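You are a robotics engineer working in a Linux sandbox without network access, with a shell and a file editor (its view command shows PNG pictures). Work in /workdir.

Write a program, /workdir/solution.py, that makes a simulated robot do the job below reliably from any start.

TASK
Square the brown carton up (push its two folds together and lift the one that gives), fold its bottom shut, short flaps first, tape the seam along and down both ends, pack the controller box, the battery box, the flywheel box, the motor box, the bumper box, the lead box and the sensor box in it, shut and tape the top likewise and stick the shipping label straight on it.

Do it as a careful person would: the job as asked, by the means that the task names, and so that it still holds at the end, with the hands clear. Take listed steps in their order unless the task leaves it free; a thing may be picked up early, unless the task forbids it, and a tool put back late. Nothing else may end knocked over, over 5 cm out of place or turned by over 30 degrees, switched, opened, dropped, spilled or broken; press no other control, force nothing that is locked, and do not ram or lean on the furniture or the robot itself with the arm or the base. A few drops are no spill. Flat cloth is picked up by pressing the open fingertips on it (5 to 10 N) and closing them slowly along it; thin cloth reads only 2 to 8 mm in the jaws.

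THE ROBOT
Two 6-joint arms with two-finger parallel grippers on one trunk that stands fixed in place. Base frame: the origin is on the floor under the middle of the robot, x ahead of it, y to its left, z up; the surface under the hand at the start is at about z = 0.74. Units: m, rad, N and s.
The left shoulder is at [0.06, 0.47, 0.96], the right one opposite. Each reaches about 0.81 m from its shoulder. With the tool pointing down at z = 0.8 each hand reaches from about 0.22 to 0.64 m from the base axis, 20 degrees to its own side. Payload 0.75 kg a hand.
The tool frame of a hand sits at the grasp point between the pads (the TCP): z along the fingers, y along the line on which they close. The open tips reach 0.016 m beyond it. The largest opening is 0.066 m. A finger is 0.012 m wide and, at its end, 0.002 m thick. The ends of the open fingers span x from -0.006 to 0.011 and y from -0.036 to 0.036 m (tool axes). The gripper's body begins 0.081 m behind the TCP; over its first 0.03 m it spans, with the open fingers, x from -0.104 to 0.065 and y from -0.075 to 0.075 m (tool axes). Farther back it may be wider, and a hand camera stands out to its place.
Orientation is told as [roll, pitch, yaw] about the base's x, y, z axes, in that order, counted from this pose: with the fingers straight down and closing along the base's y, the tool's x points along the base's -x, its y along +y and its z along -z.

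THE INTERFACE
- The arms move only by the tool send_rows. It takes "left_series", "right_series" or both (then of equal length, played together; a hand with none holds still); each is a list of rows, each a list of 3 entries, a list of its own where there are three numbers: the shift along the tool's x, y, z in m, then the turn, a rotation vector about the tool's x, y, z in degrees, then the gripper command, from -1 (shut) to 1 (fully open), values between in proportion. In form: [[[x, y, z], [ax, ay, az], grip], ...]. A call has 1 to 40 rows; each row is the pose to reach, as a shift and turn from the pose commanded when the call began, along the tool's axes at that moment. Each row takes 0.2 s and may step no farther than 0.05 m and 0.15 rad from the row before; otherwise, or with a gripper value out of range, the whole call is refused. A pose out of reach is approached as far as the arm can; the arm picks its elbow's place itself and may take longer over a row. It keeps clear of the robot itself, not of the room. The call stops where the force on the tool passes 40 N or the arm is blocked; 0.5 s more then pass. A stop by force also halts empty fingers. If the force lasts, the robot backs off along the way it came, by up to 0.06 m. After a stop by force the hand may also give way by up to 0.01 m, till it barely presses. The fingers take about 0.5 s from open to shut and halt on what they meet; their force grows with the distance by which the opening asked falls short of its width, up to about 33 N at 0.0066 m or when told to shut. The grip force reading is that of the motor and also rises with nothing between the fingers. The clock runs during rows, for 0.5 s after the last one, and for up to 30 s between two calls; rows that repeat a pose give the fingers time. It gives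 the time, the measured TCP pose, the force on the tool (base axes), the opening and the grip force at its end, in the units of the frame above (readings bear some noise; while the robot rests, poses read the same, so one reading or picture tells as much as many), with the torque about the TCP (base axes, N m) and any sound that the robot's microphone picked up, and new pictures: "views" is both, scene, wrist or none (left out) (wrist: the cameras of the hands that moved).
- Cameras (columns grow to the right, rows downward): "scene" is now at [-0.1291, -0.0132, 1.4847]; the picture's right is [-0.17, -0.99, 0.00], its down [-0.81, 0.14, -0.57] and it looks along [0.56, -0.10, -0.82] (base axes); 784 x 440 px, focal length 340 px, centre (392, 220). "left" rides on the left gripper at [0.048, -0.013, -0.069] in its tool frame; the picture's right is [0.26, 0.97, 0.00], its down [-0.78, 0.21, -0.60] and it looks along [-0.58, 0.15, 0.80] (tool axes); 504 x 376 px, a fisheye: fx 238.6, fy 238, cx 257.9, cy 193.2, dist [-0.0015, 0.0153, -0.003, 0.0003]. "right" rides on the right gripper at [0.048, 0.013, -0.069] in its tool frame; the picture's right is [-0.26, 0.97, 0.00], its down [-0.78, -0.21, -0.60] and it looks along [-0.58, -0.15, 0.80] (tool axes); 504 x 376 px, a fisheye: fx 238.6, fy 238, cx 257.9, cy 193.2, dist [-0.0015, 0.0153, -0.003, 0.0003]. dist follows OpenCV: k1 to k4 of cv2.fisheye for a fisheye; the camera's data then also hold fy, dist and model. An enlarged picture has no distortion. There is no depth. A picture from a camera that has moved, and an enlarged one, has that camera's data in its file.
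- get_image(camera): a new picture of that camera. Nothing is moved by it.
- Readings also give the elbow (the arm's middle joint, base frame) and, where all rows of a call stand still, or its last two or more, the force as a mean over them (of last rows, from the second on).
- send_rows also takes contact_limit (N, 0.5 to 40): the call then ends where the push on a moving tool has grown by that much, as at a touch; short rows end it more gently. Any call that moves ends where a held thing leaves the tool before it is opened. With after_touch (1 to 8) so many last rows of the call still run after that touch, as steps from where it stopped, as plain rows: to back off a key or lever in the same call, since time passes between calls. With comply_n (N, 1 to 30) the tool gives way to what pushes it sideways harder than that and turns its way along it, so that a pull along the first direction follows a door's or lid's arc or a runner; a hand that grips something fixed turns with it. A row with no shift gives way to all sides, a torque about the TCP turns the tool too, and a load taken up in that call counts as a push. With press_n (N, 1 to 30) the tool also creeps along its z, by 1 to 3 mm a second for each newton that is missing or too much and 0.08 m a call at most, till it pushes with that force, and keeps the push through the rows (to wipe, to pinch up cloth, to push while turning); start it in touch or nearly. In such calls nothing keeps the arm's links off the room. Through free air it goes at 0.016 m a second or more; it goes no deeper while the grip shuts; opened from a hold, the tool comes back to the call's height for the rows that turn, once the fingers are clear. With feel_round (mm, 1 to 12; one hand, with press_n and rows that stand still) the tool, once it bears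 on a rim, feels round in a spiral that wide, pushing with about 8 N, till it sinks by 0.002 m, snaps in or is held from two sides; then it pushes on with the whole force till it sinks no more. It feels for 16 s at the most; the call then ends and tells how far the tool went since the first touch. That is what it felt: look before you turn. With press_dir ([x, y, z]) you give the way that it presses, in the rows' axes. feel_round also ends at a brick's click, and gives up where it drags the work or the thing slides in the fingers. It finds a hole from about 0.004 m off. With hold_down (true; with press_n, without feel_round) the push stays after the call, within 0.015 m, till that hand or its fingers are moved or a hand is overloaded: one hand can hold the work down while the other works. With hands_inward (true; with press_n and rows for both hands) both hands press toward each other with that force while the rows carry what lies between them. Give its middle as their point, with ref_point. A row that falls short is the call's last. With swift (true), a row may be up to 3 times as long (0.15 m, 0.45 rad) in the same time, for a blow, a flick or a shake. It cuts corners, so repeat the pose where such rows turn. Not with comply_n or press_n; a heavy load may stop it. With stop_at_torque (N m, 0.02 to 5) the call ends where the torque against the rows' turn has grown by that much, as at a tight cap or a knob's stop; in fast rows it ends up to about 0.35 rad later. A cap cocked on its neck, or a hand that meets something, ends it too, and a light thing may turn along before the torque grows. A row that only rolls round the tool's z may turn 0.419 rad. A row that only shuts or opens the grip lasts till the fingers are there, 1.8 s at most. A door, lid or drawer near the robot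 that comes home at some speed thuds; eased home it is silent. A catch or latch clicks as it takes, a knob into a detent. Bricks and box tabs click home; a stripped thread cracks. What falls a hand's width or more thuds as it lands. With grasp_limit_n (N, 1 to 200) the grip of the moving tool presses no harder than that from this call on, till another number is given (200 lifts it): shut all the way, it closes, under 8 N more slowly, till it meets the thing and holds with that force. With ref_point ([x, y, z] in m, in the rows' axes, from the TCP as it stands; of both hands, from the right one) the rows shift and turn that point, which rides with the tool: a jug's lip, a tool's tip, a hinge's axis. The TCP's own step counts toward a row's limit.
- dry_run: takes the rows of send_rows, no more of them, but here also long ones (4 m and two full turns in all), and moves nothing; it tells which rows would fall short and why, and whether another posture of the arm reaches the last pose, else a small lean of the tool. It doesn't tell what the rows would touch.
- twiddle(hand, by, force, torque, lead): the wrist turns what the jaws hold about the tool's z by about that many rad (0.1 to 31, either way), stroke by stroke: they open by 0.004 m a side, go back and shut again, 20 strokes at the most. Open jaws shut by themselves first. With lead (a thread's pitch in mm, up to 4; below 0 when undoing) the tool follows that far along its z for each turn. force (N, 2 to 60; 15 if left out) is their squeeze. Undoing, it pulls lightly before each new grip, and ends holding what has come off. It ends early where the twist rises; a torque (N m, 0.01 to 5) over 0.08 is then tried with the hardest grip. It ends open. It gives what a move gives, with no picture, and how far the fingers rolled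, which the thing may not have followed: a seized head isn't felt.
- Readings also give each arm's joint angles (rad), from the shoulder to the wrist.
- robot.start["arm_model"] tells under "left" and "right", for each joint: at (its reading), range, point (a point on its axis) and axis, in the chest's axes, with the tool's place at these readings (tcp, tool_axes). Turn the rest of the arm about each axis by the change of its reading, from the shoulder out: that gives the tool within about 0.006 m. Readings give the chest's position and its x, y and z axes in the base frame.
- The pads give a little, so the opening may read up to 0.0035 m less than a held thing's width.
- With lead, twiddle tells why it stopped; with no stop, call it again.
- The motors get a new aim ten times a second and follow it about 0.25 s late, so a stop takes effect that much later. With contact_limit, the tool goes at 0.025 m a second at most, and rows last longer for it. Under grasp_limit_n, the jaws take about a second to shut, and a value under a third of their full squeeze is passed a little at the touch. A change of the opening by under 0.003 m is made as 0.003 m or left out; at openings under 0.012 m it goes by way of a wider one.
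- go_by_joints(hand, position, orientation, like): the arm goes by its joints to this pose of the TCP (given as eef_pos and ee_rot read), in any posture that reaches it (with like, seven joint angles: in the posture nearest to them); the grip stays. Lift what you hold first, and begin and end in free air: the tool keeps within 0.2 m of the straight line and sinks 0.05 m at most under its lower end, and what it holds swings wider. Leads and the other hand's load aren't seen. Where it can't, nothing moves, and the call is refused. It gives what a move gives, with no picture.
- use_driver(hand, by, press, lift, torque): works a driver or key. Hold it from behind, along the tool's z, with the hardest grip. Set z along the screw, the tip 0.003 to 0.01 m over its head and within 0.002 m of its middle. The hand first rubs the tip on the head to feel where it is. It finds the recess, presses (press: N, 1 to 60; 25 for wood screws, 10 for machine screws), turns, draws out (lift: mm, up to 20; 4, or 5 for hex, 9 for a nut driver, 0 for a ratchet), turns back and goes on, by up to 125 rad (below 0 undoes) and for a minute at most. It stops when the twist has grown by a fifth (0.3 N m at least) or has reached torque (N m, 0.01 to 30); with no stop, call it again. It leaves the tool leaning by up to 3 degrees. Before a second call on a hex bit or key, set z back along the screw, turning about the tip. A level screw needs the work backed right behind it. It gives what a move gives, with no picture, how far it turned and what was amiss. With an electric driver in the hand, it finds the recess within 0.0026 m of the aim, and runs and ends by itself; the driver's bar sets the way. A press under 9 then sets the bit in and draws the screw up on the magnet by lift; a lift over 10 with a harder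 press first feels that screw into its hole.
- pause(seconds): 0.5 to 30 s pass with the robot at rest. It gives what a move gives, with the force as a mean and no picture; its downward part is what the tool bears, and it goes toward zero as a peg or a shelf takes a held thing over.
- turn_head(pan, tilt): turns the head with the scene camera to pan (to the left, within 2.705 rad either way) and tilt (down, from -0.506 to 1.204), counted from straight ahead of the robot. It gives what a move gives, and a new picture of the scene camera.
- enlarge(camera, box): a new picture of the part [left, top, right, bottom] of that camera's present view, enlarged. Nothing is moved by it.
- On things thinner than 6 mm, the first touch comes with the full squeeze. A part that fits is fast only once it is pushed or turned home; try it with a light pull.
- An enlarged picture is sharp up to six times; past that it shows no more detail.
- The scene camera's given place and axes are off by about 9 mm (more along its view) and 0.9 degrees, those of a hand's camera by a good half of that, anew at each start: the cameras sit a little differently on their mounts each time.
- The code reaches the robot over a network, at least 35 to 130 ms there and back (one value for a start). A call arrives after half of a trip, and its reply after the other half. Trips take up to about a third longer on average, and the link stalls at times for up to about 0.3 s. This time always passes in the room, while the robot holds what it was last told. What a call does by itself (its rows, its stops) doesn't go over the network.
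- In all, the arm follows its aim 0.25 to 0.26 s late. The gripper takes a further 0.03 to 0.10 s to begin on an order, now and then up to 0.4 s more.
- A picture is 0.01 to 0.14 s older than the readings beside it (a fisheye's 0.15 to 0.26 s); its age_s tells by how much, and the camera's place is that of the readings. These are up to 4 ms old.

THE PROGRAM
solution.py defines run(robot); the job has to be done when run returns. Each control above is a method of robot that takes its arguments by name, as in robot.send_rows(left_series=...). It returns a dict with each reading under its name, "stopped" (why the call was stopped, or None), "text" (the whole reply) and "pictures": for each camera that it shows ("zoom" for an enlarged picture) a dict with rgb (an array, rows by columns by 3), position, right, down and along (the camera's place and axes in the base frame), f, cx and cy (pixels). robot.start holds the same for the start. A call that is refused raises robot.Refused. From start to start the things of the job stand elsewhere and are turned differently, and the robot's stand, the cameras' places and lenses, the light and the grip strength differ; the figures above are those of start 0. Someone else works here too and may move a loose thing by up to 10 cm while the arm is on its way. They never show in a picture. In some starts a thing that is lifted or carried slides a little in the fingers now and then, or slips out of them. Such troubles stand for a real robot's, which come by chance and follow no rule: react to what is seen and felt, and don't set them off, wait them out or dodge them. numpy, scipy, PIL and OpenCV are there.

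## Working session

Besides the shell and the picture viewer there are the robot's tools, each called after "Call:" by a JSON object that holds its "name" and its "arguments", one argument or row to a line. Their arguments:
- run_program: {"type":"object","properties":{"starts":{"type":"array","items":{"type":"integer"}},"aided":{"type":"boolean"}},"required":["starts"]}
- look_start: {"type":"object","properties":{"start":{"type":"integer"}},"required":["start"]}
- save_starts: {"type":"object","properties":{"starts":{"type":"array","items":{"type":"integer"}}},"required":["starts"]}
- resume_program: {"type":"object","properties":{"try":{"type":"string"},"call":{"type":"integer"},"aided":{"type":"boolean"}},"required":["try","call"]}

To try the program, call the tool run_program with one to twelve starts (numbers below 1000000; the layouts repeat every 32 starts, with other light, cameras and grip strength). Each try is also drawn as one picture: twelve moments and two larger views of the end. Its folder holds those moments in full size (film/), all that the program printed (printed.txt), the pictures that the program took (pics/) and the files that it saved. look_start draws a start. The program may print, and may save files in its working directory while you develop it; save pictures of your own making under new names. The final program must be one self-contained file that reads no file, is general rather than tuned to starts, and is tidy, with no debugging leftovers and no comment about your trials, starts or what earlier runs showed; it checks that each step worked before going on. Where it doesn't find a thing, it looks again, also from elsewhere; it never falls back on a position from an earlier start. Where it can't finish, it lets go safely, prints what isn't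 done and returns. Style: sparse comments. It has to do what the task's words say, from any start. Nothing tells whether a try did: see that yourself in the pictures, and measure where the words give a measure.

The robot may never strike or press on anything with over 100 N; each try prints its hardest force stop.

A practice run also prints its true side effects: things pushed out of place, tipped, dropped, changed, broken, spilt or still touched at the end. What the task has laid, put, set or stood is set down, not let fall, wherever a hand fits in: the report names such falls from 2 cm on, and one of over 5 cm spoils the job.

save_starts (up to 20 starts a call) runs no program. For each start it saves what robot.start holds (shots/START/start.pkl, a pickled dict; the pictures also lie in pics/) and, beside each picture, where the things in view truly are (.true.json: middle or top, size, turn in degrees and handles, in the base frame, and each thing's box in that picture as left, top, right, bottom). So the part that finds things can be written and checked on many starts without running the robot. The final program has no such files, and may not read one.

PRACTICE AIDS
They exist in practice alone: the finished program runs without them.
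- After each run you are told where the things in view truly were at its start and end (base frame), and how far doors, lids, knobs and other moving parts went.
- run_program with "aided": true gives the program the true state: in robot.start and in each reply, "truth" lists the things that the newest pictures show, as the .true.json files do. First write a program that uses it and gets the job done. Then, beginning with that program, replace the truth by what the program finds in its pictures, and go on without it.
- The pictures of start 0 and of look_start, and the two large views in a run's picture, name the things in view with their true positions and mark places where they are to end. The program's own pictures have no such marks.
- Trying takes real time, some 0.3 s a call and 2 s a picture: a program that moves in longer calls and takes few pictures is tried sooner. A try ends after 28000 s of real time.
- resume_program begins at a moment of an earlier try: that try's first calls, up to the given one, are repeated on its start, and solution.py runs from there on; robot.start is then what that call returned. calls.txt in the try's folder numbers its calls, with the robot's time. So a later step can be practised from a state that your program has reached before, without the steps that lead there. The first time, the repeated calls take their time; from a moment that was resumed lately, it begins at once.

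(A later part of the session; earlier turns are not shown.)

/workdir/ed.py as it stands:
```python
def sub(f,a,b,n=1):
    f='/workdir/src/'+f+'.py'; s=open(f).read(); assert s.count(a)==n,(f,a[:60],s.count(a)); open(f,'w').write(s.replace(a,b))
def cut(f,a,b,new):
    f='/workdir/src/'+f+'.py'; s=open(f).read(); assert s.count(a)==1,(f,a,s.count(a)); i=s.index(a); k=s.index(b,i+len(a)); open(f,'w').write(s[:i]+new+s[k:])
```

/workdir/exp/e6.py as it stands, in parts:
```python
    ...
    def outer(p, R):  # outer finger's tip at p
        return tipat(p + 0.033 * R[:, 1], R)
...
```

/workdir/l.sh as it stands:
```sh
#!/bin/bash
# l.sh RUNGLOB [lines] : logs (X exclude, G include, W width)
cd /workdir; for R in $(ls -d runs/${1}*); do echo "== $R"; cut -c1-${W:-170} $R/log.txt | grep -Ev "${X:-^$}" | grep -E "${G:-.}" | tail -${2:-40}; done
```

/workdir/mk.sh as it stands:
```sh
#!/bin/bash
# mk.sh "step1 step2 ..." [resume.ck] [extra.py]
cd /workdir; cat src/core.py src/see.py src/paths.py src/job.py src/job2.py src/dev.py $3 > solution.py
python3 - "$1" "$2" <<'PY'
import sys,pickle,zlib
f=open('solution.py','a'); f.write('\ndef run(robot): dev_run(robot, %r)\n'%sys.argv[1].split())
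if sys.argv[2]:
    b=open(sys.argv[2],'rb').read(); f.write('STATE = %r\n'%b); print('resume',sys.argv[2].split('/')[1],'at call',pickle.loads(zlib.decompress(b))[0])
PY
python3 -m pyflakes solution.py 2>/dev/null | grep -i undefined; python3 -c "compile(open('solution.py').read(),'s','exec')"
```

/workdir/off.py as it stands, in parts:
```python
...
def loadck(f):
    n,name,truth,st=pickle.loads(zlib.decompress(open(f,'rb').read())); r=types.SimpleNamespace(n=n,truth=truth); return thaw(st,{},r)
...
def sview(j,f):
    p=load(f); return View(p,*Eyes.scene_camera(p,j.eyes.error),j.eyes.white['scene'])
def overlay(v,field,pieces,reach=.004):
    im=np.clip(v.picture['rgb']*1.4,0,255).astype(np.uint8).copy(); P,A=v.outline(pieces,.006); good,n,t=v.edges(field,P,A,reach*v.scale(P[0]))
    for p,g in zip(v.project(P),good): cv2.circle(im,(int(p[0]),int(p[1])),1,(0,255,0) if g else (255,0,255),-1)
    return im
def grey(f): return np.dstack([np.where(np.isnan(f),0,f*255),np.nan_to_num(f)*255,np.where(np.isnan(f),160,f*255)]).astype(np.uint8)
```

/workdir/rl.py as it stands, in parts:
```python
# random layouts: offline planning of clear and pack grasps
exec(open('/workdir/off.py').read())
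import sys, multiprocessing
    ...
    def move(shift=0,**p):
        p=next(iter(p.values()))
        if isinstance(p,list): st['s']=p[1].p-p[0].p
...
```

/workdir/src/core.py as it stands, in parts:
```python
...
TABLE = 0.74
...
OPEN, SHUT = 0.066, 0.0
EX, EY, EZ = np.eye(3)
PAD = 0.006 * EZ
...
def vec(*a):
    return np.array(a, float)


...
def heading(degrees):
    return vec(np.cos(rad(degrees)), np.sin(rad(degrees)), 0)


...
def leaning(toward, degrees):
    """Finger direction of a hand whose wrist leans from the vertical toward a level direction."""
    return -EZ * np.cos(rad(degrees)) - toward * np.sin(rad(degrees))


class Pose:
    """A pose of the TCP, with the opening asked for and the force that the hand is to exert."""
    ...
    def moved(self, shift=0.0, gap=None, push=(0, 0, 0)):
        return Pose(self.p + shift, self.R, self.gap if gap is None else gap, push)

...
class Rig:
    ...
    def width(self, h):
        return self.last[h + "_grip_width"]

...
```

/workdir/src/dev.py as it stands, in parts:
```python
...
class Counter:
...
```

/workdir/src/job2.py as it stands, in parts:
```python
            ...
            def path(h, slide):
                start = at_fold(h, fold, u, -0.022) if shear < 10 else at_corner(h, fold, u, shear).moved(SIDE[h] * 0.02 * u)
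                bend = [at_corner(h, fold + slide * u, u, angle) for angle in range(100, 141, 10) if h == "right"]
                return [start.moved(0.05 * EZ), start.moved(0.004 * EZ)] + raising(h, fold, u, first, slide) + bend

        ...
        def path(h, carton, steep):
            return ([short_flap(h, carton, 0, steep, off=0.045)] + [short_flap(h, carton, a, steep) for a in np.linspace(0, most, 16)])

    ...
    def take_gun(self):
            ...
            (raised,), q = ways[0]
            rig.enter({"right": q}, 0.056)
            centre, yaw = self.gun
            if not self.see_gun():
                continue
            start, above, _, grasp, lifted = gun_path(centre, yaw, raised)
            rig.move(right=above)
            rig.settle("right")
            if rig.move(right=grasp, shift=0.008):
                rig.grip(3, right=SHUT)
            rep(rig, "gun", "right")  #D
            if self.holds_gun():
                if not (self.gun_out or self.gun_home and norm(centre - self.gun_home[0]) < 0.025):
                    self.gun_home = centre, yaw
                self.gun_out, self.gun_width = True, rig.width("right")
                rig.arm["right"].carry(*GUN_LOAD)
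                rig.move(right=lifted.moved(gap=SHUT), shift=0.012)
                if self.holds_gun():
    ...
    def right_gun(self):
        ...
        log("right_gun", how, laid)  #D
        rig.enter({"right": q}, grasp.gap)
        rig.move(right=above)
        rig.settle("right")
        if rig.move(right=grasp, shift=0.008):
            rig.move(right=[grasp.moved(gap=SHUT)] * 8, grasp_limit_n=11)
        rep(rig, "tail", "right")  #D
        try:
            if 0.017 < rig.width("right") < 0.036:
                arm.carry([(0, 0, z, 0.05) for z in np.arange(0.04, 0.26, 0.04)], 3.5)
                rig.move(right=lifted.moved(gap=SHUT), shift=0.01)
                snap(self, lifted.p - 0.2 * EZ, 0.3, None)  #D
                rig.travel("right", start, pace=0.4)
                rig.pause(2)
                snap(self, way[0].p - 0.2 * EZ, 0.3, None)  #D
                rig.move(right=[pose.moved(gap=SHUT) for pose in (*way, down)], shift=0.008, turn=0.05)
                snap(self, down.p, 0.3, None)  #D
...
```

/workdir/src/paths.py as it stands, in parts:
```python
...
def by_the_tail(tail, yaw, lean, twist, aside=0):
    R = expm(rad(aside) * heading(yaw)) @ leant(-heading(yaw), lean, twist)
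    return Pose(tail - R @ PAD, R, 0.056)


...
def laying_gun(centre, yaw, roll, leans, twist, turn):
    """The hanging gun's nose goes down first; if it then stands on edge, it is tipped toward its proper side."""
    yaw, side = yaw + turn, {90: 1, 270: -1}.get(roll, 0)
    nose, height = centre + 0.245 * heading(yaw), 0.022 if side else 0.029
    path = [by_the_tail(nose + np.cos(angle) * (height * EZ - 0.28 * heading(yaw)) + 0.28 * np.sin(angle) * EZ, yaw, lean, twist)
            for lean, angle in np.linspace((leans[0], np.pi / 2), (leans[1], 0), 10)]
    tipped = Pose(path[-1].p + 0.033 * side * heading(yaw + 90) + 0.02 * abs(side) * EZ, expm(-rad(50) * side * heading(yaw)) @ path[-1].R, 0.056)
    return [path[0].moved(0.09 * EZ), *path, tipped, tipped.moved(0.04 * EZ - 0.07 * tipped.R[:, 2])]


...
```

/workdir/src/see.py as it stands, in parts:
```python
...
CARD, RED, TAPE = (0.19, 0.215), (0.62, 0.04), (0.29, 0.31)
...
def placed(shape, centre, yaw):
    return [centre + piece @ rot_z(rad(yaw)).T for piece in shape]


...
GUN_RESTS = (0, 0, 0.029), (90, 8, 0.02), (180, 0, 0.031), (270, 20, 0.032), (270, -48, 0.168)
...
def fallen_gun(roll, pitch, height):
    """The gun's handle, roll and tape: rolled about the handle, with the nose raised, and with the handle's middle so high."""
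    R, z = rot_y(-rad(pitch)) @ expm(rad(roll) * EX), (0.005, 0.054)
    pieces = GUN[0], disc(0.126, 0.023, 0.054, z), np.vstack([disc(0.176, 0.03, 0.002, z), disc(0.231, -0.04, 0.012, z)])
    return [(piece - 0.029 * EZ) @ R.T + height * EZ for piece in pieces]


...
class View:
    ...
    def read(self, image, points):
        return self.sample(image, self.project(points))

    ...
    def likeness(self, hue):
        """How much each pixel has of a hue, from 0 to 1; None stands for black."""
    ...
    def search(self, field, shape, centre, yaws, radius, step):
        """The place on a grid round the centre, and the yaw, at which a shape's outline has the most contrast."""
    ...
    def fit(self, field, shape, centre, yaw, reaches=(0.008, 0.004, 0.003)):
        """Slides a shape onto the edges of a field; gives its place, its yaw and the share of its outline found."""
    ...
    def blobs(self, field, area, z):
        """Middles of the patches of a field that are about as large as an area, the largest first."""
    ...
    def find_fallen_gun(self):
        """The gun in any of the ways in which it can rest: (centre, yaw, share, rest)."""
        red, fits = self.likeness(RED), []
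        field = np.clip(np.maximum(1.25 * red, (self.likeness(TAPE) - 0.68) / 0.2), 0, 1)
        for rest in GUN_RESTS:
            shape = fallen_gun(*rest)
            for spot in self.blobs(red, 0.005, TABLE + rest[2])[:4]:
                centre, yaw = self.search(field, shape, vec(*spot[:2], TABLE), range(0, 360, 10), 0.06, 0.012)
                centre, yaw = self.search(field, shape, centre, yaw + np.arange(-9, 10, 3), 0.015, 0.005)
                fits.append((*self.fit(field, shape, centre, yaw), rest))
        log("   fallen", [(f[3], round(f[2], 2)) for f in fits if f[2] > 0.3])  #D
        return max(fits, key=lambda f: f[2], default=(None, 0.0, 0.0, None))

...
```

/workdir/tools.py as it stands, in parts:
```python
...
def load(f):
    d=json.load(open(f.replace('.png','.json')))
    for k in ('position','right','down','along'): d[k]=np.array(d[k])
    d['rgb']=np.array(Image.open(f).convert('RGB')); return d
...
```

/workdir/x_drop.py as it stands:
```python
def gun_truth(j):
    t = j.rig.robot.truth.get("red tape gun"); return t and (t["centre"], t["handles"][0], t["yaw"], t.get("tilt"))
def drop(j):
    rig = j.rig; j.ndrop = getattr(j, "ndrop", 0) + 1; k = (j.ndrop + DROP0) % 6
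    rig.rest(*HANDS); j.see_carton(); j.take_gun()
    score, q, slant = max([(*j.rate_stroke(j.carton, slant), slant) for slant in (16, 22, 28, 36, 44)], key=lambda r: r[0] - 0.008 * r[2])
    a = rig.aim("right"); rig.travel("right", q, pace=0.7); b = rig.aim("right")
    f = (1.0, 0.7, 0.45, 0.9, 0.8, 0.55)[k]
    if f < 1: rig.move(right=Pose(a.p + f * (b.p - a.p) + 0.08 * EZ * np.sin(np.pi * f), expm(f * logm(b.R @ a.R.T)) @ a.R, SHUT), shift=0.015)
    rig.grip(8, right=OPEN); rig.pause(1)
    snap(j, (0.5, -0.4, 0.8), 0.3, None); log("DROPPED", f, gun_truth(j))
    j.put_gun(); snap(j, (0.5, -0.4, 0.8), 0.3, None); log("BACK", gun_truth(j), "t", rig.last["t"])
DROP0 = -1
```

View /tmp/a.png

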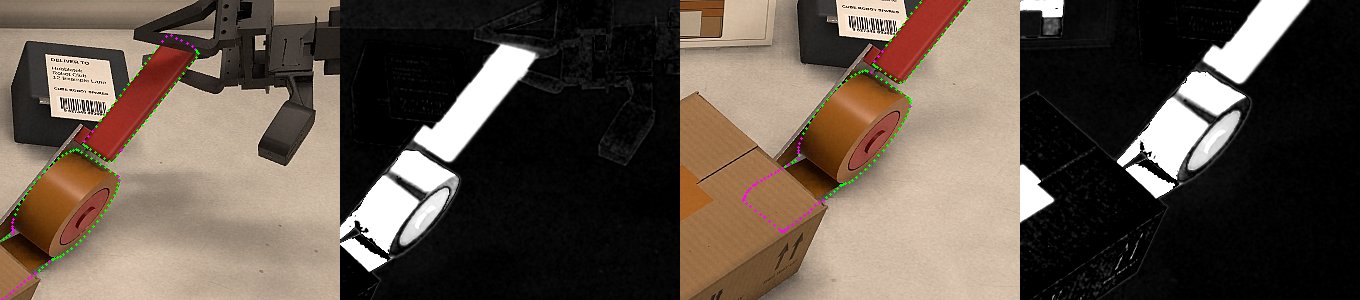

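```bash
cd /workdir && python3 - <<'E'
from ed import *
cut('see','        red, fits = self.likeness(RED), []','        log("   fallen"','''        red, fits = np.clip(1.25 * self.likeness(RED), 0, 1), []
        field = np.maximum(red, self.likeness(TAPE))
        for rest in GUN_RESTS:
            shape = fallen_gun(*rest)
            for spot in self.blobs(red, 0.005, TABLE + rest[2])[:4]:
                centre, yaw = self.search(field + red, shape, vec(*spot[:2], TABLE), range(0, 360, 10), 0.06, 0.012)
                centre, yaw, share = self.fit(field, shape, *self.search(field, shape, centre, yaw + np.arange(-9, 10, 3), 0.015, 0.005))
                handle = centre + rest[2] * EZ + np.linspace(-0.055, 0.04, 12)[:, None] * leaning(-heading(yaw), 90 + rest[1])
                fits.append((centre, yaw, share * np.nan_to_num(self.read(red, handle), nan=0.7).mean(), rest))
''')
E
cat > /tmp/c2.py <<'E'
exec(open('/workdir/off.py').read())
import os,glob
log=lambda *a: print(str(a).replace('np.float64',''))
j=loadck('runs/109_start10/turn_round2.ck')
for f in ['runs/111_start10/pics/%d_zoom.png'%k for k in (931,925,934,910)]:
    if os.path.exists(f): v=sview(j,f); print(f,v.find_fallen_gun()[:2])
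j=loadck('runs/109_start8/turn_round2.ck'); v=sview(j,'runs/109_start8/pics/1115_zoom.png'); print(v.find_fallen_gun()[:2])
E
python3 /tmp/c2.py;  ./mk.sh "turn_round2 drop1 drop2 drop3 drop4 drop5 drop6" runs/109_start10/turn_round2.ck x_drop.py
```

```text
('   fallen', [])
runs/111_start10/pics/931_zoom.png (array([ 0.682, -0.465,  0.74 ]), np.float64(146.89585910200117))
('   fallen', [((270, -48, 0.168), (0.36))])
runs/111_start10/pics/925_zoom.png (array([ 0.616, -0.45 ,  0.74 ]), np.float64(335.33335749394695))
('   fallen', [])
runs/111_start10/pics/934_zoom.png (array([ 0.682, -0.465,  0.74 ]), np.float64(146.9378076871465))
('   fallen', [((0, 0, 0.029), (0.61)), ((270, -48, 0.168), (0.32))])
runs/111_start10/pics/910_zoom.png (array([ 0.367, -0.515,  0.74 ]), np.float64(-3.2752290311412167))
('   fallen', [((270, 20, 0.032), (0.6)), ((270, 20, 0.032), (0.6))])
(array([ 0.711, -0.526,  0.74 ]), np.float64(128.0045049374011))
resume 109_start10 at call 843
```

```bash
cd /workdir && python3 - <<'E'
from ed import *
sub('see','''            for spot in self.blobs(red, 0.005, TABLE + rest[2])[:4]:
                centre, yaw = self.search(field + red, shape, vec(*spot[:2], TABLE), range(0, 360, 10), 0.06, 0.012)
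''','''            for spot, yaws in itertools.product(self.blobs(red, 0.005, TABLE + rest[2])[:3], np.arange(0, 360, 10).reshape(6, 6)):
                centre, yaw = self.search(field + red, shape, vec(*spot[:2], TABLE), yaws, 0.06, 0.012)
''')
E
cat >> /tmp/c2.py <<'E'
j=loadck('runs/109_start10/turn_round2.ck');v=sview(j,'runs/111_start10/pics/925_zoom.png')
red=np.clip(1.25*v.likeness(RED),0,1); field=np.maximum(red,v.likeness(TAPE)); shape=fallen_gun(*GUN_RESTS[4])
for spot in v.blobs(red,.005,TABLE+.168):
    c,y=v.search(field+red,shape,vec(*spot[:2],TABLE),range(120,180,10),.06,.012); print(spot,c,y); c,y=v.search(field, shape, c, y + np.arange(-9, 10, 3), 0.015, 0.005); print(c,y,v.fit(field,shape,c,y))
E
time python3 /tmp/c2.py
```

```text
('   fallen', [((0, 0, 0.029), (0.32)), ((90, 8, 0.02), (0.34)), ((270, -48, 0.168), (0.47)), ((270, -48, 0.168), (0.47))])
runs/111_start10/pics/931_zoom.png (array([ 0.575, -0.417,  0.74 ]), np.float64(129.62861112667252))
('   fallen', [((270, -48, 0.168), (0.51)), ((270, -48, 0.168), (0.54)), ((270, -48, 0.168), (0.36))])
runs/111_start10/pics/925_zoom.png (array([ 0.575, -0.417,  0.74 ]), np.float64(129.4323252604245))
('   fallen', [((0, 0, 0.029), (0.32)), ((90, 8, 0.02), (0.31)), ((270, -48, 0.168), (0.47)), ((270, -48, 0.168), (0.46))])
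runs/111_start10/pics/934_zoom.png (array([ 0.575, -0.417,  0.74 ]), np.float64(129.56300951184878))
('   fallen', [((0, 0, 0.029), (0.61)), ((0, 0, 0.029), (0.61)), ((270, -48, 0.168), (0.32))])
runs/111_start10/pics/910_zoom.png (array([ 0.367, -0.516,  0.74 ]), np.float64(356.83472805667554))
('   fallen', [((270, 20, 0.032), (0.56)), ((270, 20, 0.032), (0.6)), ((270, 20, 0.032), (0.6))])
(array([ 0.711, -0.526,  0.74 ]), np.float64(128.0045049374011))
[ 0.569 -0.412  0.908] [ 0.569 -0.412  0.74 ] 130
[ 0.574 -0.417  0.74 ] 130 (array([ 0.575, -0.417,  0.74 ]), np.float64(129.4323252604245), np.float64(0.543812497790039))
[ 0.414 -0.321  0.908] [ 0.462 -0.321  0.74 ] 130
[ 0.462 -0.316  0.74 ] 124 (array([ 0.464, -0.317,  0.74 ]), np.float64(126.21261517844677), np.float64(0.17245582392591738))
real	0m22.166s
user	0m22.341s
sys	0m0.040s
```

```bash
cd /workdir && sed -i 's/log("   fallen", .*#D/log("   fallen", sorted({(float(round(f[2], 2)), f[3][:2]) for f in fits})[-3:])  #D/' src/see.py && ./mk.sh "turn_round2 drop1 drop2 drop3 drop4 drop5 drop6" runs/109_start10/turn_round2.ck x_drop.py
```

```text
resume 109_start10 at call 843
```

Call:
{"name": "resume_program", "arguments": {
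  "try": "109_start10",
  "call": 843,
  "aided": true
}}

```text
start 10: the program ran to its end; ended at 2577 s after 344 calls; force stops 0; side effects: none; picture: runs/112_start10/film.png
truly, at the start (base frame, m): controller box middle [0.331, 0.225, 0.752], turned 4.0 degrees; brown carton inside top [0.303, -0.098, 0.828], turned -88.0 degrees; battery box middle [0.578, 0.265, 0.756], turned -28.0 degrees; flywheel box middle [0.529, 0.17, 0.75], turned 3.0 degrees; motor box middle [0.449, 0.078, 0.759], turned 107.0 degrees; bumper box middle [0.642, 0.117, 0.754], turned -50.0 degrees; lead box middle [0.639, -0.069, 0.753], turned 34.0 degrees; sensor box middle [0.345, 0.116, 0.751], turned 118.0 degrees; shipping label middle [0.708, -0.419, 0.815], turned -99.0 degrees; brown carton left wall middle [0.346, -0.062, 0.749], turned to 2.0 degrees (shut 90.0, open 0.0); brown carton left bottom flap middle [0.257, -0.064, 0.749], turned to 0.0 degrees (shut 90.0, open 0.0); brown carton front bottom flap middle [0.254, -0.1, 0.742], turned to 0.0 degrees (shut 90.0, open 0.0); brown carton back wall middle [0.353, -0.267, 0.752], turned to 178.0 degrees (shut 90.0, open 0.0); brown carton left top flap middle [0.436, -0.059, 0.749], turned to 0.0 degrees (shut 90.0, open 0.0); brown carton front top flap middle [0.441, -0.094, 0.742], turned to 0.0 degrees (shut 90.0, open 0.0); brown carton back bottom flap middle [0.259, -0.269, 0.752], turned to 0.0 degrees (shut 90.0, open 0.0)
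truly, at the end (base frame, m): brown carton middle [0.464, -0.093, 0.792], turned -54.0 degrees; shipping label middle [0.708, -0.419, 0.815], turned -99.0 degrees; red tape gun middle [0.379, -0.543, 0.789], turned -13.0 degrees; brown carton right top flap middle [0.44, -0.204, 0.839], turned to 89.9 degrees (shut 90.0, open 0.0); brown carton right wall middle [0.464, -0.24, 0.792], turned to 92.0 degrees (shut 90.0, open 0.0)
truly, parts that move: brown carton left wall turns from 90 (shut) to 0 (open) degrees: 2 at the start, 2 to 92 on the way, 92 at the end; brown carton left bottom flap turns from 90 (shut) to 0 (open) degrees: 0 at the start, 0 to 0 on the way, 0 at the end; brown carton front bottom flap turns from 90 (shut) to 0 (open) degrees: 0 at the start, 0 to 0 on the way, 0 at the end; brown carton back wall turns from 90 (shut) to 0 (open) degrees: 178 at the start, 88 to 178 on the way, 88 at the end; brown carton left top flap turns from 90 (shut) to 0 (open) degrees: 0 at the start, 0 to 89.9 on the way, 89.9 at the end; brown carton front top flap turns from 90 (shut) to 0 (open) degrees: 0 at the start, 0 to 90.2 on the way, 90.1 at the end; brown carton back bottom flap turns from 90 (shut) to 0 (open) degrees: 0 at the start, 0 to 0 on the way, 0 at the end; brown carton right top flap turns from 90 (shut) to 0 (open) degrees: 89.9 at the start, 89.9 to 89.9 on the way, 89.9 at the end
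```

```bash
cd /workdir && X='gun share|carton|^gun #|^CK' W=160 ./l.sh 112 70
```

```text
== runs/112_start10
   fallen [(0.23, (270, 20)), (0.25, (0, 0)), (0.43, (270, -48))]
fallen gun [ 0.515 -0.421] 100 (270, -48, 0.168) [([0.512, -0.375, 0.827], 98.0, 90)]
right_gun (10, 180, 0, (0, 0.2)) ((32, 4), 180, 15)
tail #931 t=1901 r tip[ 0.518 -0.441  0.923] e[-0.  2. -1.] r[ 0. -0.  0.] F[ 0. -1.  6.] w34.7
   fallen [(0.31, (180, 0)), (0.58, (0, 0)), (0.59, (0, 0))]
fallen gun [ 0.377 -0.557] -11 (0, 0, 0.029) [([0.468, -0.56, 0.769], -13.0, 0)]
BACK ([0.457, -0.502, 0.769], [0.363, -0.516, 0.769], -2.0, 0) t 1986.4
DROPPED 0.45 ([0.492, -0.408, 0.944], [0.472, -0.489, 0.991], 74.0, 82)
   fallen [(0.43, (90, 8)), (0.48, (270, 20)), (0.53, (270, 20))]
fallen gun [ 0.294 -0.522] -15 (270, 20, 0.032) [([0.378, -0.543, 0.789], -15.0, 90)]
right_gun (-10, 180, -15, (0, 0)) ((32, 4), 180, 15)
tail #992 t=2044 r tip[ 0.259 -0.516  0.75 ] e[ 0. -1. -1.] r[-0. -0. -0.] F[ 2. -0.  7.] w37.8
   fallen [(0.48, (270, 20)), (0.53, (270, 20)), (0.62, (270, 20))]
fallen gun [ 0.29  -0.521] -14 (270, 20, 0.032) [([0.378, -0.543, 0.789], -14.0, 90)]
right_gun (-10, 180, -15, (0, 0)) ((32, 4), 180, 15)
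tail #1002 t=2076 r tip[ 0.254 -0.515  0.75 ] e[-0. -0. -1.] r[ 0. -0. -0.] F[2. 1. 8.] w37.8
   fallen [(0.47, (270, 20)), (0.48, (270, 20)), (0.63, (270, 20))]
fallen gun [ 0.29  -0.521] -14 (270, 20, 0.032) [([0.378, -0.543, 0.789], -14.0, 90)]
right_gun (-10, 180, -15, (0, 0)) ((32, 4), 180, 15)
tail #1013 t=2108 r tip[ 0.254 -0.516  0.748] e[-1. -1. -2.] r[-0. -0. -0.] F[3. 0. 7.] w38.1
   fallen [(0.44, (90, 8)), (0.5, (270, 20)), (0.62, (270, 20))]
fallen gun [ 0.29  -0.522] -14 (270, 20, 0.032) [([0.378, -0.543, 0.789], -14.0, 90)]
right_gun (-10, 180, -15, (0, 0)) ((32, 4), 180, 15)
tail #1026 t=2143 r tip[ 0.254 -0.516  0.751] e[ 0. -0.  0.] r[-0. -0. -0.] F[1. 1. 7.] w38.4
   fallen [(0.45, (270, 20)), (0.61, (270, 20)), (0.62, (270, 20))]
fallen gun [ 0.29  -0.522] -14 (270, 20, 0.032) [([0.378, -0.543, 0.789], -14.0, 90)]
right_gun (-10, 180, -15, (0, 0)) ((32, 4), 180, 15)
tail #1037 t=2176 r tip[ 0.253 -0.517  0.749] e[-1. -1. -2.] r[-0. -0. -1.] F[ 2. -0.  6.] w37.8
FAIL #1039 <lambda>:2693>drop:2712>put_gun:2132>recover_gun:2089 Failed('the tape gun cannot be brought back')
   fallen [(0.46, (270, 20)), (0.55, (270, 20)), (0.61, (270, 20))]
fallen gun [ 0.29  -0.523] -13 (270, 20, 0.032) [([0.378, -0.543, 0.789], -13.0, 90)]
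right_gun (-10, 180, -15, (0, 0)) ((32, 4), 180, 15)
tail #1053 t=2215 r tip[ 0.254 -0.518  0.749] e[-1. -1. -1.] r[-0. -0. -0.] F[ 2. -0.  5.] w38.1
   fallen [(0.47, (270, 20)), (0.59, (270, 20)), (0.62, (270, 20))]
fallen gun [ 0.289 -0.524] -13 (270, 20, 0.032) [([0.379, -0.544, 0.789], -13.0, 90)]
right_gun (-10, 180, -15, (0, 0)) ((32, 4), 180, 15)
tail #1064 t=2248 r tip[ 0.255 -0.519  0.749] e[ 0. -0. -1.] r[-0. -0. -0.] F[3. 1. 7.] w38.1
   fallen [(0.46, (270, 20)), (0.61, (270, 20)), (0.62, (270, 20))]
fallen gun [ 0.29  -0.524] -13 (270, 20, 0.032) [([0.379, -0.544, 0.789], -13.0, 90)]
right_gun (-10, 180, -15, (0, 0)) ((32, 4), 180, 15)
tail #1074 t=2280 r tip[ 0.254 -0.519  0.75 ] e[-0. -1. -1.] r[-0. -0. -0.] F[1. 1. 6.] w37.8
   fallen [(0.45, (270, 20)), (0.59, (270, 20)), (0.6, (270, 20))]
fallen gun [ 0.29  -0.525] -12 (270, 20, 0.032) [([0.379, -0.544, 0.789], -13.0, 90)]
right_gun (-10, 180, -15, (0, 0)) ((32, 4), 180, 15)
tail #1084 t=2313 r tip[ 0.255 -0.52   0.75 ] e[ 1. -1. -0.] r[-0. -0. -0.] F[ 2. -0.  8.] w38.1
   fallen [(0.45, (270, 20)), (0.58, (270, 20)), (0.6, (270, 20))]
fallen gun [ 0.289 -0.525] -12 (270, 20, 0.032) [([0.379, -0.544, 0.789], -12.0, 90)]
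right_gun (-10, 180, 15, (0.24, 0.2)) ((32, 4), 180, 15)
tail #1095 t=2346 r tip[ 0.254 -0.514  0.749] e[-1.  0. -1.] r[-0. -0.  0.] F[ 2. -0.  6.] w37.5
FAIL #1132 <lambda>:2693>drop:2705>take_gun:2054>see_gun:1997>search_table:1445 Failed('the tape gun is not to be seen')
   fallen [(0.46, (270, 20)), (0.59, (270, 20)), (0.6, (270, 20))]
fallen gun [ 0.29  -0.524] -12 (270, 20, 0.032) [([0.379, -0.544, 0.789], -13.0, 90)]
right_gun (-10, 180, -15, (0, 0)) ((32, 4), 180, 15)
tail #1141 t=2431 r tip[ 0.255 -0.52   0.75 ] e[ 0. -1. -0.] r[ 0. -0. -0.] F[ 2. -0.  7.] w37.8
   fallen [(0.43, (270, 20)), (0.46, (90, 8)), (0.6, (270, 20))]
fallen gun [ 0.29  -0.525] -12 (270, 20, 0.032) [([0.379, -0.544, 0.789], -12.0, 90)]
right_gun (-10, 180, 15, (0.24, 0.2)) ((32, 4), 180, 15)
tail #1151 t=2464 r tip[ 0.256 -0.514  0.75 ] e[ 1.  1. -0.] r[ 0. -0.  0.] F[ 2. -1.  8.] w37.5
   fallen [(0.47, (270, 20)), (0.59, (270, 20)), (0.6, (270, 20))]
fallen gun [ 0.291 -0.524] -13 (270, 20, 0.032) [([0.379, -0.543, 0.789], -13.0, 90)]
right_gun (-10, 180, -15, (0, 0)) ((32, 4), 180, 15)
tail #1161 t=2497 r tip[ 0.255 -0.519  0.749] e[-1. -0. -1.] r[-0. -0. -0.] F[2. 1. 5.] w38.1
   fallen [(0.46, (270, 20)), (0.57, (270, 20)), (0.6, (270, 20))]
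fallen gun [ 0.29  -0.524] -12 (270, 20, 0.032) [([0.379, -0.543, 0.789], -13.0, 90)]
right_gun (-10, 180, -15, (0, 0)) ((32, 4), 180, 15)
tail #1171 t=2530 r tip[ 0.255 -0.52   0.749] e[-0. -1. -1.] r[-0. -0. -0.] F[ 2. -0.  7.] w38.1
   fallen [(0.45, (90, 8)), (0.47, (270, 20)), (0.62, (270, 20))]
fallen gun [ 0.29  -0.525] -12 (270, 20, 0.032) [([0.379, -0.543, 0.789], -12.0, 90)]
right_gun (-10, 180, 15, (0.24, 0.2)) ((32, 4), 180, 15)
tail #1181 t=2563 r tip[ 0.257 -0.515  0.75 ] e[ 1. -0. -0.] r[ 0. -0.  0.] F[ 2. -2.  7.] w37.5
```

```bash
cd /workdir && python3 - <<'E'
from ed import *
sub('job2','0.017 < rig.width("right") < 0.036','0.017 < rig.width("right") < 0.045')
sub('paths','return Pose(tail - R @ PAD, R, 0.056)','return Pose(tail - R @ PAD, R, OPEN)')
sub('paths','@ path[-1].R, 0.056)','@ path[-1].R, OPEN)')
E
ls runs/112_start10/*.ck; ./mk.sh "drop2 drop3 drop4 drop5 drop6" runs/112_start10/drop2.ck x_drop.py;  X='gun share|carton|^gun #|^CK|fallen \[' W=160 ./l.sh 112 700 | head -8
```

```text
runs/112_start10/drop1.ck
runs/112_start10/drop2.ck
resume 112_start10 at call 966
== runs/112_start10
DROPPED 1.0 ([0.556, -0.382, 0.827], [0.585, -0.422, 0.908], 126.0, 90)
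fallen gun [ 0.579 -0.418] 127 (270, -48, 0.168) [([0.556, -0.382, 0.827], 126.0, 90)]
right_gun (-20, 180, 0, (0, 0.1)) ((32, 4), 180, 15)
tail #869 t=1761 r tip[ 0.596 -0.444  0.922] e[ 1. -4. -3.] r[-0. -0. -0.] F[2. 0. 3.] w34.4
fallen gun [ 0.384 -0.559] -6 (0, 0, 0.029) [([0.475, -0.554, 0.769], -7.0, 0)]
BACK ([0.456, -0.501, 0.769], [0.362, -0.515, 0.769], -2.0, 0) t 1849.1
DROPPED 0.7 ([0.505, -0.374, 0.839], [0.508, -0.414, 0.925], 98.0, 94)
```

Call:
{"name": "resume_program", "arguments": {
  "try": "112_start10",
  "call": 966,
  "aided": true
}}

```text
start 10: the program ran to its end; ended at 2535 s after 269 calls; force stops 3, the hardest at 59 N; side effects: none; picture: runs/113_start10/film.png
truly, at the start (base frame, m): controller box middle [0.331, 0.225, 0.752], turned 4.0 degrees; brown carton inside top [0.303, -0.098, 0.828], turned -88.0 degrees; battery box middle [0.578, 0.265, 0.756], turned -28.0 degrees; flywheel box middle [0.529, 0.17, 0.75], turned 3.0 degrees; motor box middle [0.449, 0.078, 0.759], turned 107.0 degrees; bumper box middle [0.642, 0.117, 0.754], turned -50.0 degrees; lead box middle [0.639, -0.069, 0.753], turned 34.0 degrees; sensor box middle [0.345, 0.116, 0.751], turned 118.0 degrees; shipping label middle [0.708, -0.419, 0.815], turned -99.0 degrees; brown carton left wall middle [0.346, -0.062, 0.749], turned to 2.0 degrees (shut 90.0, open 0.0); brown carton left bottom flap middle [0.257, -0.064, 0.749], turned to 0.0 degrees (shut 90.0, open 0.0); brown carton front bottom flap middle [0.254, -0.1, 0.742], turned to 0.0 degrees (shut 90.0, open 0.0); brown carton back wall middle [0.353, -0.267, 0.752], turned to 178.0 degrees (shut 90.0, open 0.0); brown carton left top flap middle [0.436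, -0.059, 0.749], turned to 0.0 degrees (shut 90.0, open 0.0); brown carton front top flap middle [0.441, -0.094, 0.742], turned to 0.0 degrees (shut 90.0, open 0.0); brown carton back bottom flap middle [0.259, -0.269, 0.752], turned to 0.0 degrees (shut 90.0, open 0.0)
truly, at the end (base frame, m): brown carton middle [0.459, -0.084, 0.792], turned -55.0 degrees; brown carton inside top [0.389, -0.134, 0.748], turned -55.0 degrees; shipping label middle [0.708, -0.419, 0.815], turned -99.0 degrees; red tape gun middle [0.454, -0.502, 0.769], turned -2.0 degrees; brown carton right top flap middle [0.433, -0.195, 0.839], turned to 89.8 degrees (shut 90.0, open 0.0); brown carton right wall middle [0.457, -0.232, 0.792], turned to 92.0 degrees (shut 90.0, open 0.0)
truly, parts that move: brown carton left wall turns from 90 (shut) to 0 (open) degrees: 2 at the start, 2 to 2 on the way, 2 at the end; brown carton left bottom flap turns from 90 (shut) to 0 (open) degrees: 0 at the start, 0 to 0 on the way, 0 at the end; brown carton front bottom flap turns from 90 (shut) to 0 (open) degrees: 0 at the start, 0 to 0 on the way, 0 at the end; brown carton back wall turns from 90 (shut) to 0 (open) degrees: 178 at the start, 88 to 178 on the way, 88 at the end; brown carton left top flap turns from 90 (shut) to 0 (open) degrees: 0 at the start, 0 to 89.9 on the way, 89.8 at the end; brown carton front top flap turns from 90 (shut) to 0 (open) degrees: 0 at the start, 0 to 90.2 on the way, 90.1 at the end; brown carton back bottom flap turns from 90 (shut) to 0 (open) degrees: 0 at the start, 0 to 0 on the way, 0 at the end; brown carton right top flap turns from 90 (shut) to 0 (open) degrees: 89.9 at the start, 89.8 to 89.9 on the way, 89.8 at the end
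```

```bash
cd /workdir && X='gun share|carton|^gun #|^CK|fallen \[' W=160 ./l.sh 113 700 | head -32
```

```text
== runs/113_start10
DROPPED 0.45 ([0.494, -0.408, 0.944], [0.471, -0.487, 0.991], 72.0, 82)
fallen gun [ 0.328 -0.642] -6 (0, 0, 0.029) [([0.419, -0.637, 0.769], -6.0, 0)]
BACK ([0.46, -0.503, 0.769], [0.365, -0.516, 0.769], -2.0, 0) t 2059.3
DROPPED 0.9 ([0.523, -0.371, 0.828], [0.549, -0.41, 0.91], 123.0, 90)
fallen gun [ 0.545 -0.411] 124 (270, -48, 0.168) [([0.525, -0.372, 0.827], 123.0, 90)]
right_gun (0, 180, 0, (0, 0.2)) ((32, 4), 180, 15)
tail #1037 t=2110 r tip[ 0.558 -0.431  0.921] e[-0. -1. -4.] r[-0.  0.  0.] F[0. 0. 3.] w34.4
fallen gun [ 0.381 -0.56 ] -8 (0, 0, 0.029) [([0.471, -0.558, 0.769], -9.0, 0)]
BACK ([0.458, -0.503, 0.769], [0.364, -0.517, 0.769], -2.0, 0) t 2197.1
   #1086 send_rows: heard: thud
DROPPED 0.8 ([0.509, -0.368, 0.833], [0.525, -0.409, 0.918], 113.0, 92)
fallen gun [ 0.526 -0.412] 116 (270, -48, 0.168) [([0.511, -0.37, 0.827], 115.0, 90)]
right_gun (10, 180, 0, (0, 0.2)) ((32, 4), 180, 15)
tail #1101 t=2251 r tip[ 0.537 -0.43   0.922] e[ 1.  2. -3.] r[0. 0. 0.] F[-1. -2.  3.] w34.1
fallen gun [ 0.378 -0.557] -10 (0, 0, 0.029) [([0.469, -0.557, 0.769], -10.0, 0)]
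BACK ([0.458, -0.503, 0.769], [0.364, -0.516, 0.769], -2.0, 0) t 2338.8
DROPPED 0.55 ([0.494, -0.401, 0.938], [0.491, -0.476, 0.997], 87.0, 90)
fallen gun [ 0.354 -0.711] 165 (0, 0, 0.029) [([0.426, -0.7, 0.789], 3.0, 90)]
right_gun (10, 180, 0, (0.24, 0.2)) ((32, 4), 180, 15)
   #1164 send_rows STOP stopped in row 4 (right hand): the force on the tool passed its limit at 59 N (the readings are from after the stop); th
tail #1164 t=2389 r tip[ 0.394 -0.724  0.808] e[0. 0. 0.] r[0. 0. 0.] F[1. 0. 4.] w65.7
fallen gun [ 0.357 -0.711] 165 (180, 0, 0.031) [([0.429, -0.701, 0.789], 3.0, 90)]
right_gun (10, 180, 0, (0.24, 0.2)) ((24, -4), 360, 0)
   #1176 send_rows STOP stopped in row 4 (right hand): the force on the tool passed its limit at 53 N (the readings are from after the stop); th
tail #1176 t=2409 r tip[ 0.395 -0.723  0.808] e[0. 0. 0.] r[0. 0. 0.] F[ 1. -0.  4.] w65.7
fallen gun [ 0.357 -0.712] 165 (180, 0, 0.031) [([0.431, -0.702, 0.789], 3.0, 90)]
right_gun (10, 180, 0, (0.24, 0.2)) ((24, -4), 360, 0)
   #1188 send_rows STOP stopped in row 4 (right hand): the force on the tool passed its limit at 52 N (the readings are from after the stop); th
tail #1188 t=2429 r tip[ 0.397 -0.725  0.808] e[0. 0. 0.] r[0. 0. 0.] F[0. 1. 2.] w65.7
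fallen gun [ 0.345 -0.707] 3 (270, 20, 0.032) [([0.434, -0.703, 0.789], 3.0, 90)]
right_gun (20, 0, 0, (0, 0)) ((24, -4), 0, 0)
```

```bash
cd /workdir && G='fallen|tail|BACK|DONE' W=160 ./l.sh 113 700 | tail -n 19 | grep -v "^tail"; grep -n "def move" -A22 src/core.py; grep -n "    def scene" -A18 src/see.py
```

```text
   fallen [(0.32, (180, 0)), (0.6, (0, 0)), (0.62, (0, 0))]
fallen gun [ 0.378 -0.557] -10 (0, 0, 0.029) [([0.469, -0.557, 0.769], -10.0, 0)]
BACK ([0.458, -0.503, 0.769], [0.364, -0.516, 0.769], -2.0, 0) t 2338.8
   fallen [(0.41, (180, 0)), (0.42, (0, 0)), (0.42, (270, 20))]
fallen gun [ 0.354 -0.711] 165 (0, 0, 0.029) [([0.426, -0.7, 0.789], 3.0, 90)]
   fallen [(0.4, (0, 0)), (0.41, (270, 20)), (0.42, (180, 0))]
fallen gun [ 0.357 -0.711] 165 (180, 0, 0.031) [([0.429, -0.701, 0.789], 3.0, 90)]
   fallen [(0.42, (180, 0)), (0.42, (270, 20)), (0.43, (180, 0))]
fallen gun [ 0.357 -0.712] 165 (180, 0, 0.031) [([0.431, -0.702, 0.789], 3.0, 90)]
   fallen [(0.4, (270, 20)), (0.41, (0, 0)), (0.42, (270, 20))]
fallen gun [ 0.345 -0.707] 3 (270, 20, 0.032) [([0.434, -0.703, 0.789], 3.0, 90)]
   fallen [(0.35, (0, 0)), (0.39, (0, 0)), (0.63, (0, 0))]
fallen gun [ 0.37 -0.56] -21 (0, 0, 0.029) [([0.459, -0.578, 0.769], -22.0, 0)]
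BACK ([0.454, -0.502, 0.769], [0.359, -0.515, 0.769], -2.0, 0) t 2534.6
DONE
99:    def moved(self, shift=0.0, gap=None, push=(0, 0, 0)):
100-        return Pose(self.p + shift, self.R, self.gap if gap is None else gap, push)
101-
102-    @property
103-    def tip(self):
104-        return self.p + TIP * self.R[:, 2]
105-
106-
107-def tip_at(p, R, gap=None, push=(0, 0, 0)):
108-    return Pose(p - TIP * R[:, 2], R, gap, push)
109-
110-
111-class Block:
112-    """An upright cuboid; yaw is in degrees."""
113-
114-    def __init__(self, centre, yaw, size):
115-        self.centre, self.yaw, self.size = np.array(centre, float), yaw, np.array(size, float)
116-        self.R = rot_z(rad(yaw))
117-
118-    @property
119-    def top(self):
120-        return self.centre[2] + self.size[2] / 2
121-
--
341:    def move(self, left=None, right=None, shift=0.02, turn=0.08, **options):
342-        """Straight lines through poses; lists for both hands are of equal length and run together."""
343-        paths = {h: w if isinstance(w, list) else [w] for h, w in zip(HANDS, (left, right)) if w is not None}
344-        dense = {h: [self.aim(h)] for h in paths}
345-        for leg in zip(*paths.values()):
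346-            n = max(steps_between(dense[h][-1], to, shift, turn) for h, to in zip(paths, leg))
347-            for h, to in zip(paths, leg):
348-                dense[h] += between(dense[h][-1], to, n)
349-        tracks = {}
350-        for h, path in dense.items():
351-            Q = self.arm[h].track(path[1:], self.arm[h].want)
352-            if margin(Q).min() < -0.02:
353-                raise Failed(f"the {h} hand cannot reach {np.round(path[-1].p, 3)}")
354-            tracks[h] = [(q, a.gap, a.push) for q, a in zip(Q, path[1:])]
355-        return self.play(tracks, **options)
356-
357-    def grip(self, rows=1, **gaps):
358-        return self.play({h: [(self.arm[h].want, gap, self.arm[h].push)] * rows for h, gap in gaps.items()})
359-
360-    def settle(self, *hands, within=0.0015, tries=3):
361-        """In free air: trims the commands until the readings are where they should be."""
362-        for _ in range(tries):
363-            off = [h for h in hands if norm(self.lag(h)) > within or norm(logm(self.pose(h).R.T @ self.aim(h).R)) > 0.015]
380:    def scene_camera(picture, error):
381-        return picture["position"] + error[:3], expm(error[3:]) @ camera_axes(picture)
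382-
383-    def hand_camera(self, h, q, offset, base, mount):
384-        (p, R), (place, axes) = fk(h, q + offset)[:2], self.rig.arm[h].eye
385-        return p + base + R @ (place + mount[:3]), R @ expm(mount[3:]) @ axes
386-
387:    def scene(self, points=None):
388-        """A new picture of the scene camera, enlarged on these points."""
389-        if points is None:
390-            picture = self.rig.robot.get_image(camera="scene")["pictures"]["scene"]
391-        else:
392-            pixels = View(self.whole, *self.scene_camera(self.whole, self.error), self.white["scene"]).project(points)
393-            size = vec(*self.whole["rgb"].shape[1::-1])
394-            half = size * np.clip((np.ptp(pixels, axis=0) / size).max(), 1 / 5, 1) / 2
395-            middle = np.clip((pixels.min(0) + pixels.max(0)) / 2, half, size - half)
396-            box = [int(k) for k in (*(middle - half), *(middle + half))]
397-            picture = self.rig.robot.enlarge(camera="scene", box=box)["pictures"]["zoom"]
398-        return View(picture, *self.scene_camera(picture, self.error), self.white["scene"], self.brink)
399-
400-    def hand(self, h):
401-        rig, arm = self.rig, self.rig.arm[h]
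402-        rig.play({h: [(arm.want, arm.gap, arm.push)]}, views="wrist")
403-        camera = self.hand_camera(h, rig.joints(h), arm.offset, arm.base, arm.mount)
404-        return View(rig.last["pictures"][h], *camera, self.white.get(h))
405-
```

```bash
cd /workdir && python3 - <<'E'
from ed import *
sub('see','''                handle = centre + rest[2] * EZ + np.linspace(-0.055, 0.04, 12)[:, None] * leaning(-heading(yaw), 90 + rest[1])
                fits.append((centre, yaw, share * np.nan_to_num(self.read(red, handle), nan=0.7).mean(), rest))
''','''                for piece, colour in zip(placed(shape, centre, yaw), (red, field)):
                    inside = piece.mean(0) + np.multiply.outer((0.2, 0.5, 0.8), piece - piece.mean(0)).reshape(-1, 3)
                    share *= min(1, 0.1 + (np.nan_to_num(self.read(colour, inside), nan=1) > 0.5).mean())
                fits.append((centre, yaw, share, rest))
''')
sub('job2','''        if rig.move(right=grasp, shift=0.008):
            rig.move(right=[grasp.moved(gap=SHUT)] * 8''','''        if rig.move(right=grasp, shift=0.005, contact_limit=16):
            rig.move(right=[grasp.moved(gap=SHUT)] * 8''')
E
cat > /tmp/c2.py <<'E'
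exec(open('/workdir/off.py').read())
import os,glob
from PIL import Image
log=lambda *a: print(str(a).replace('np.float64',''))
j=loadck('runs/109_start10/turn_round2.ck')
fs=sorted(glob.glob('runs/113_start10/pics/*_zoom.png'),key=lambda f:int(f.split('/')[-1].split('_')[0]))
big=[f for f in fs if abs(load(f)['f']-load(fs[-1])['f'])>0]
import collections; c=collections.Counter(round(load(f)['f']) for f in fs); print(c)
F=min(c); 
for f in [f for f in fs if round(load(f)['f'])==F][-6:-3]+['runs/111_start10/pics/931_zoom.png']:
    v=sview(j,f); r=v.find_fallen_gun(); print(f,r[:2])
    if '113' in f[:9]: 
        red=np.clip(1.25*v.likeness(RED),0,1); field=np.maximum(red,v.likeness(TAPE)); Image.fromarray(np.hstack([overlay(v,field,placed(fallen_gun(*r[3]),*r[:2]))[100:400,400:],grey(field)[100:400,400:]])).save('/tmp/a.png')
E
python3 /tmp/c2.py
```

```text
Counter({775: 10, 890: 9, 926: 8, 924: 4, 938: 3, 700: 2, 821: 2, 710: 2, 919: 2, 704: 1, 881: 1, 884: 1, 620: 1, 604: 1, 934: 1, 702: 1, 491: 1, 802: 1, 706: 1})
('   fallen', [(0.34, (90, 8)), (0.53, (270, -48)), (0.54, (270, -48))])
runs/111_start10/pics/931_zoom.png (array([ 0.575, -0.417,  0.74 ]), np.float64(129.62861112667252))
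```

View /tmp/a.png

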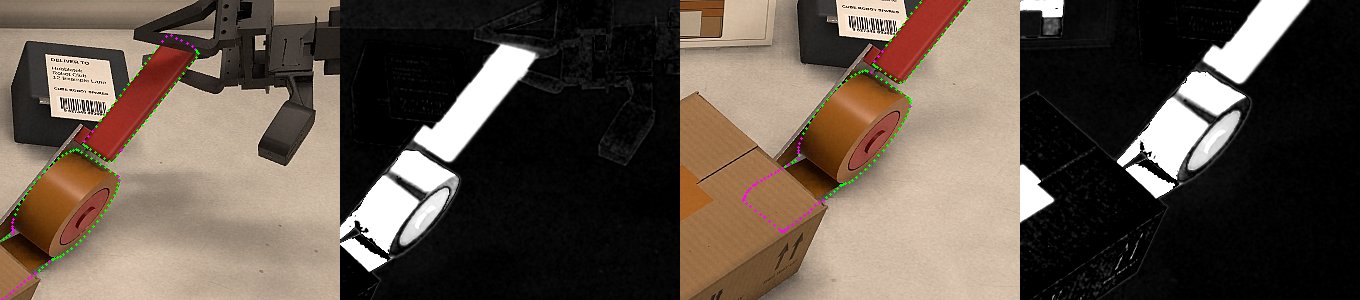

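```bash
cd /workdir && sed -i 's/F=min(c);/F=775/' /tmp/c2.py && python3 /tmp/c2.py | tail -8
```

```text
('   fallen', [(0.24, (270, 20)), (0.6, (0, 0)), (0.62, (0, 0))])
runs/113_start10/pics/1188_zoom.png (array([ 0.378, -0.557,  0.74 ]), np.float64(-9.524953812608763))
('   fallen', [(0.4, (0, 0)), (0.4, (270, 20)), (0.42, (270, 20))])
runs/113_start10/pics/1230_zoom.png (array([ 0.336, -0.703,  0.74 ]), np.float64(2.6521024218828373))
('   fallen', [(0.35, (0, 0)), (0.37, (0, 0)), (0.41, (270, 20))])
runs/113_start10/pics/1242_zoom.png (array([ 0.34 , -0.706,  0.74 ]), np.float64(363.2998704865555))
('   fallen', [(0.34, (90, 8)), (0.53, (270, -48)), (0.54, (270, -48))])
runs/111_start10/pics/931_zoom.png (array([ 0.575, -0.417,  0.74 ]), np.float64(129.62861112667252))
```

View /tmp/a.png

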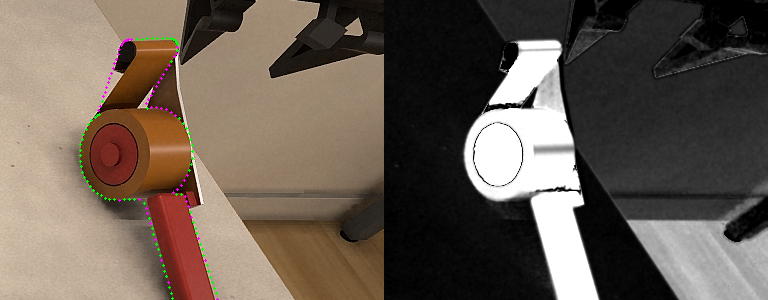

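```bash
cd /workdir && ./mk.sh "$(cat ALL)"
```

```text
(no output)
```

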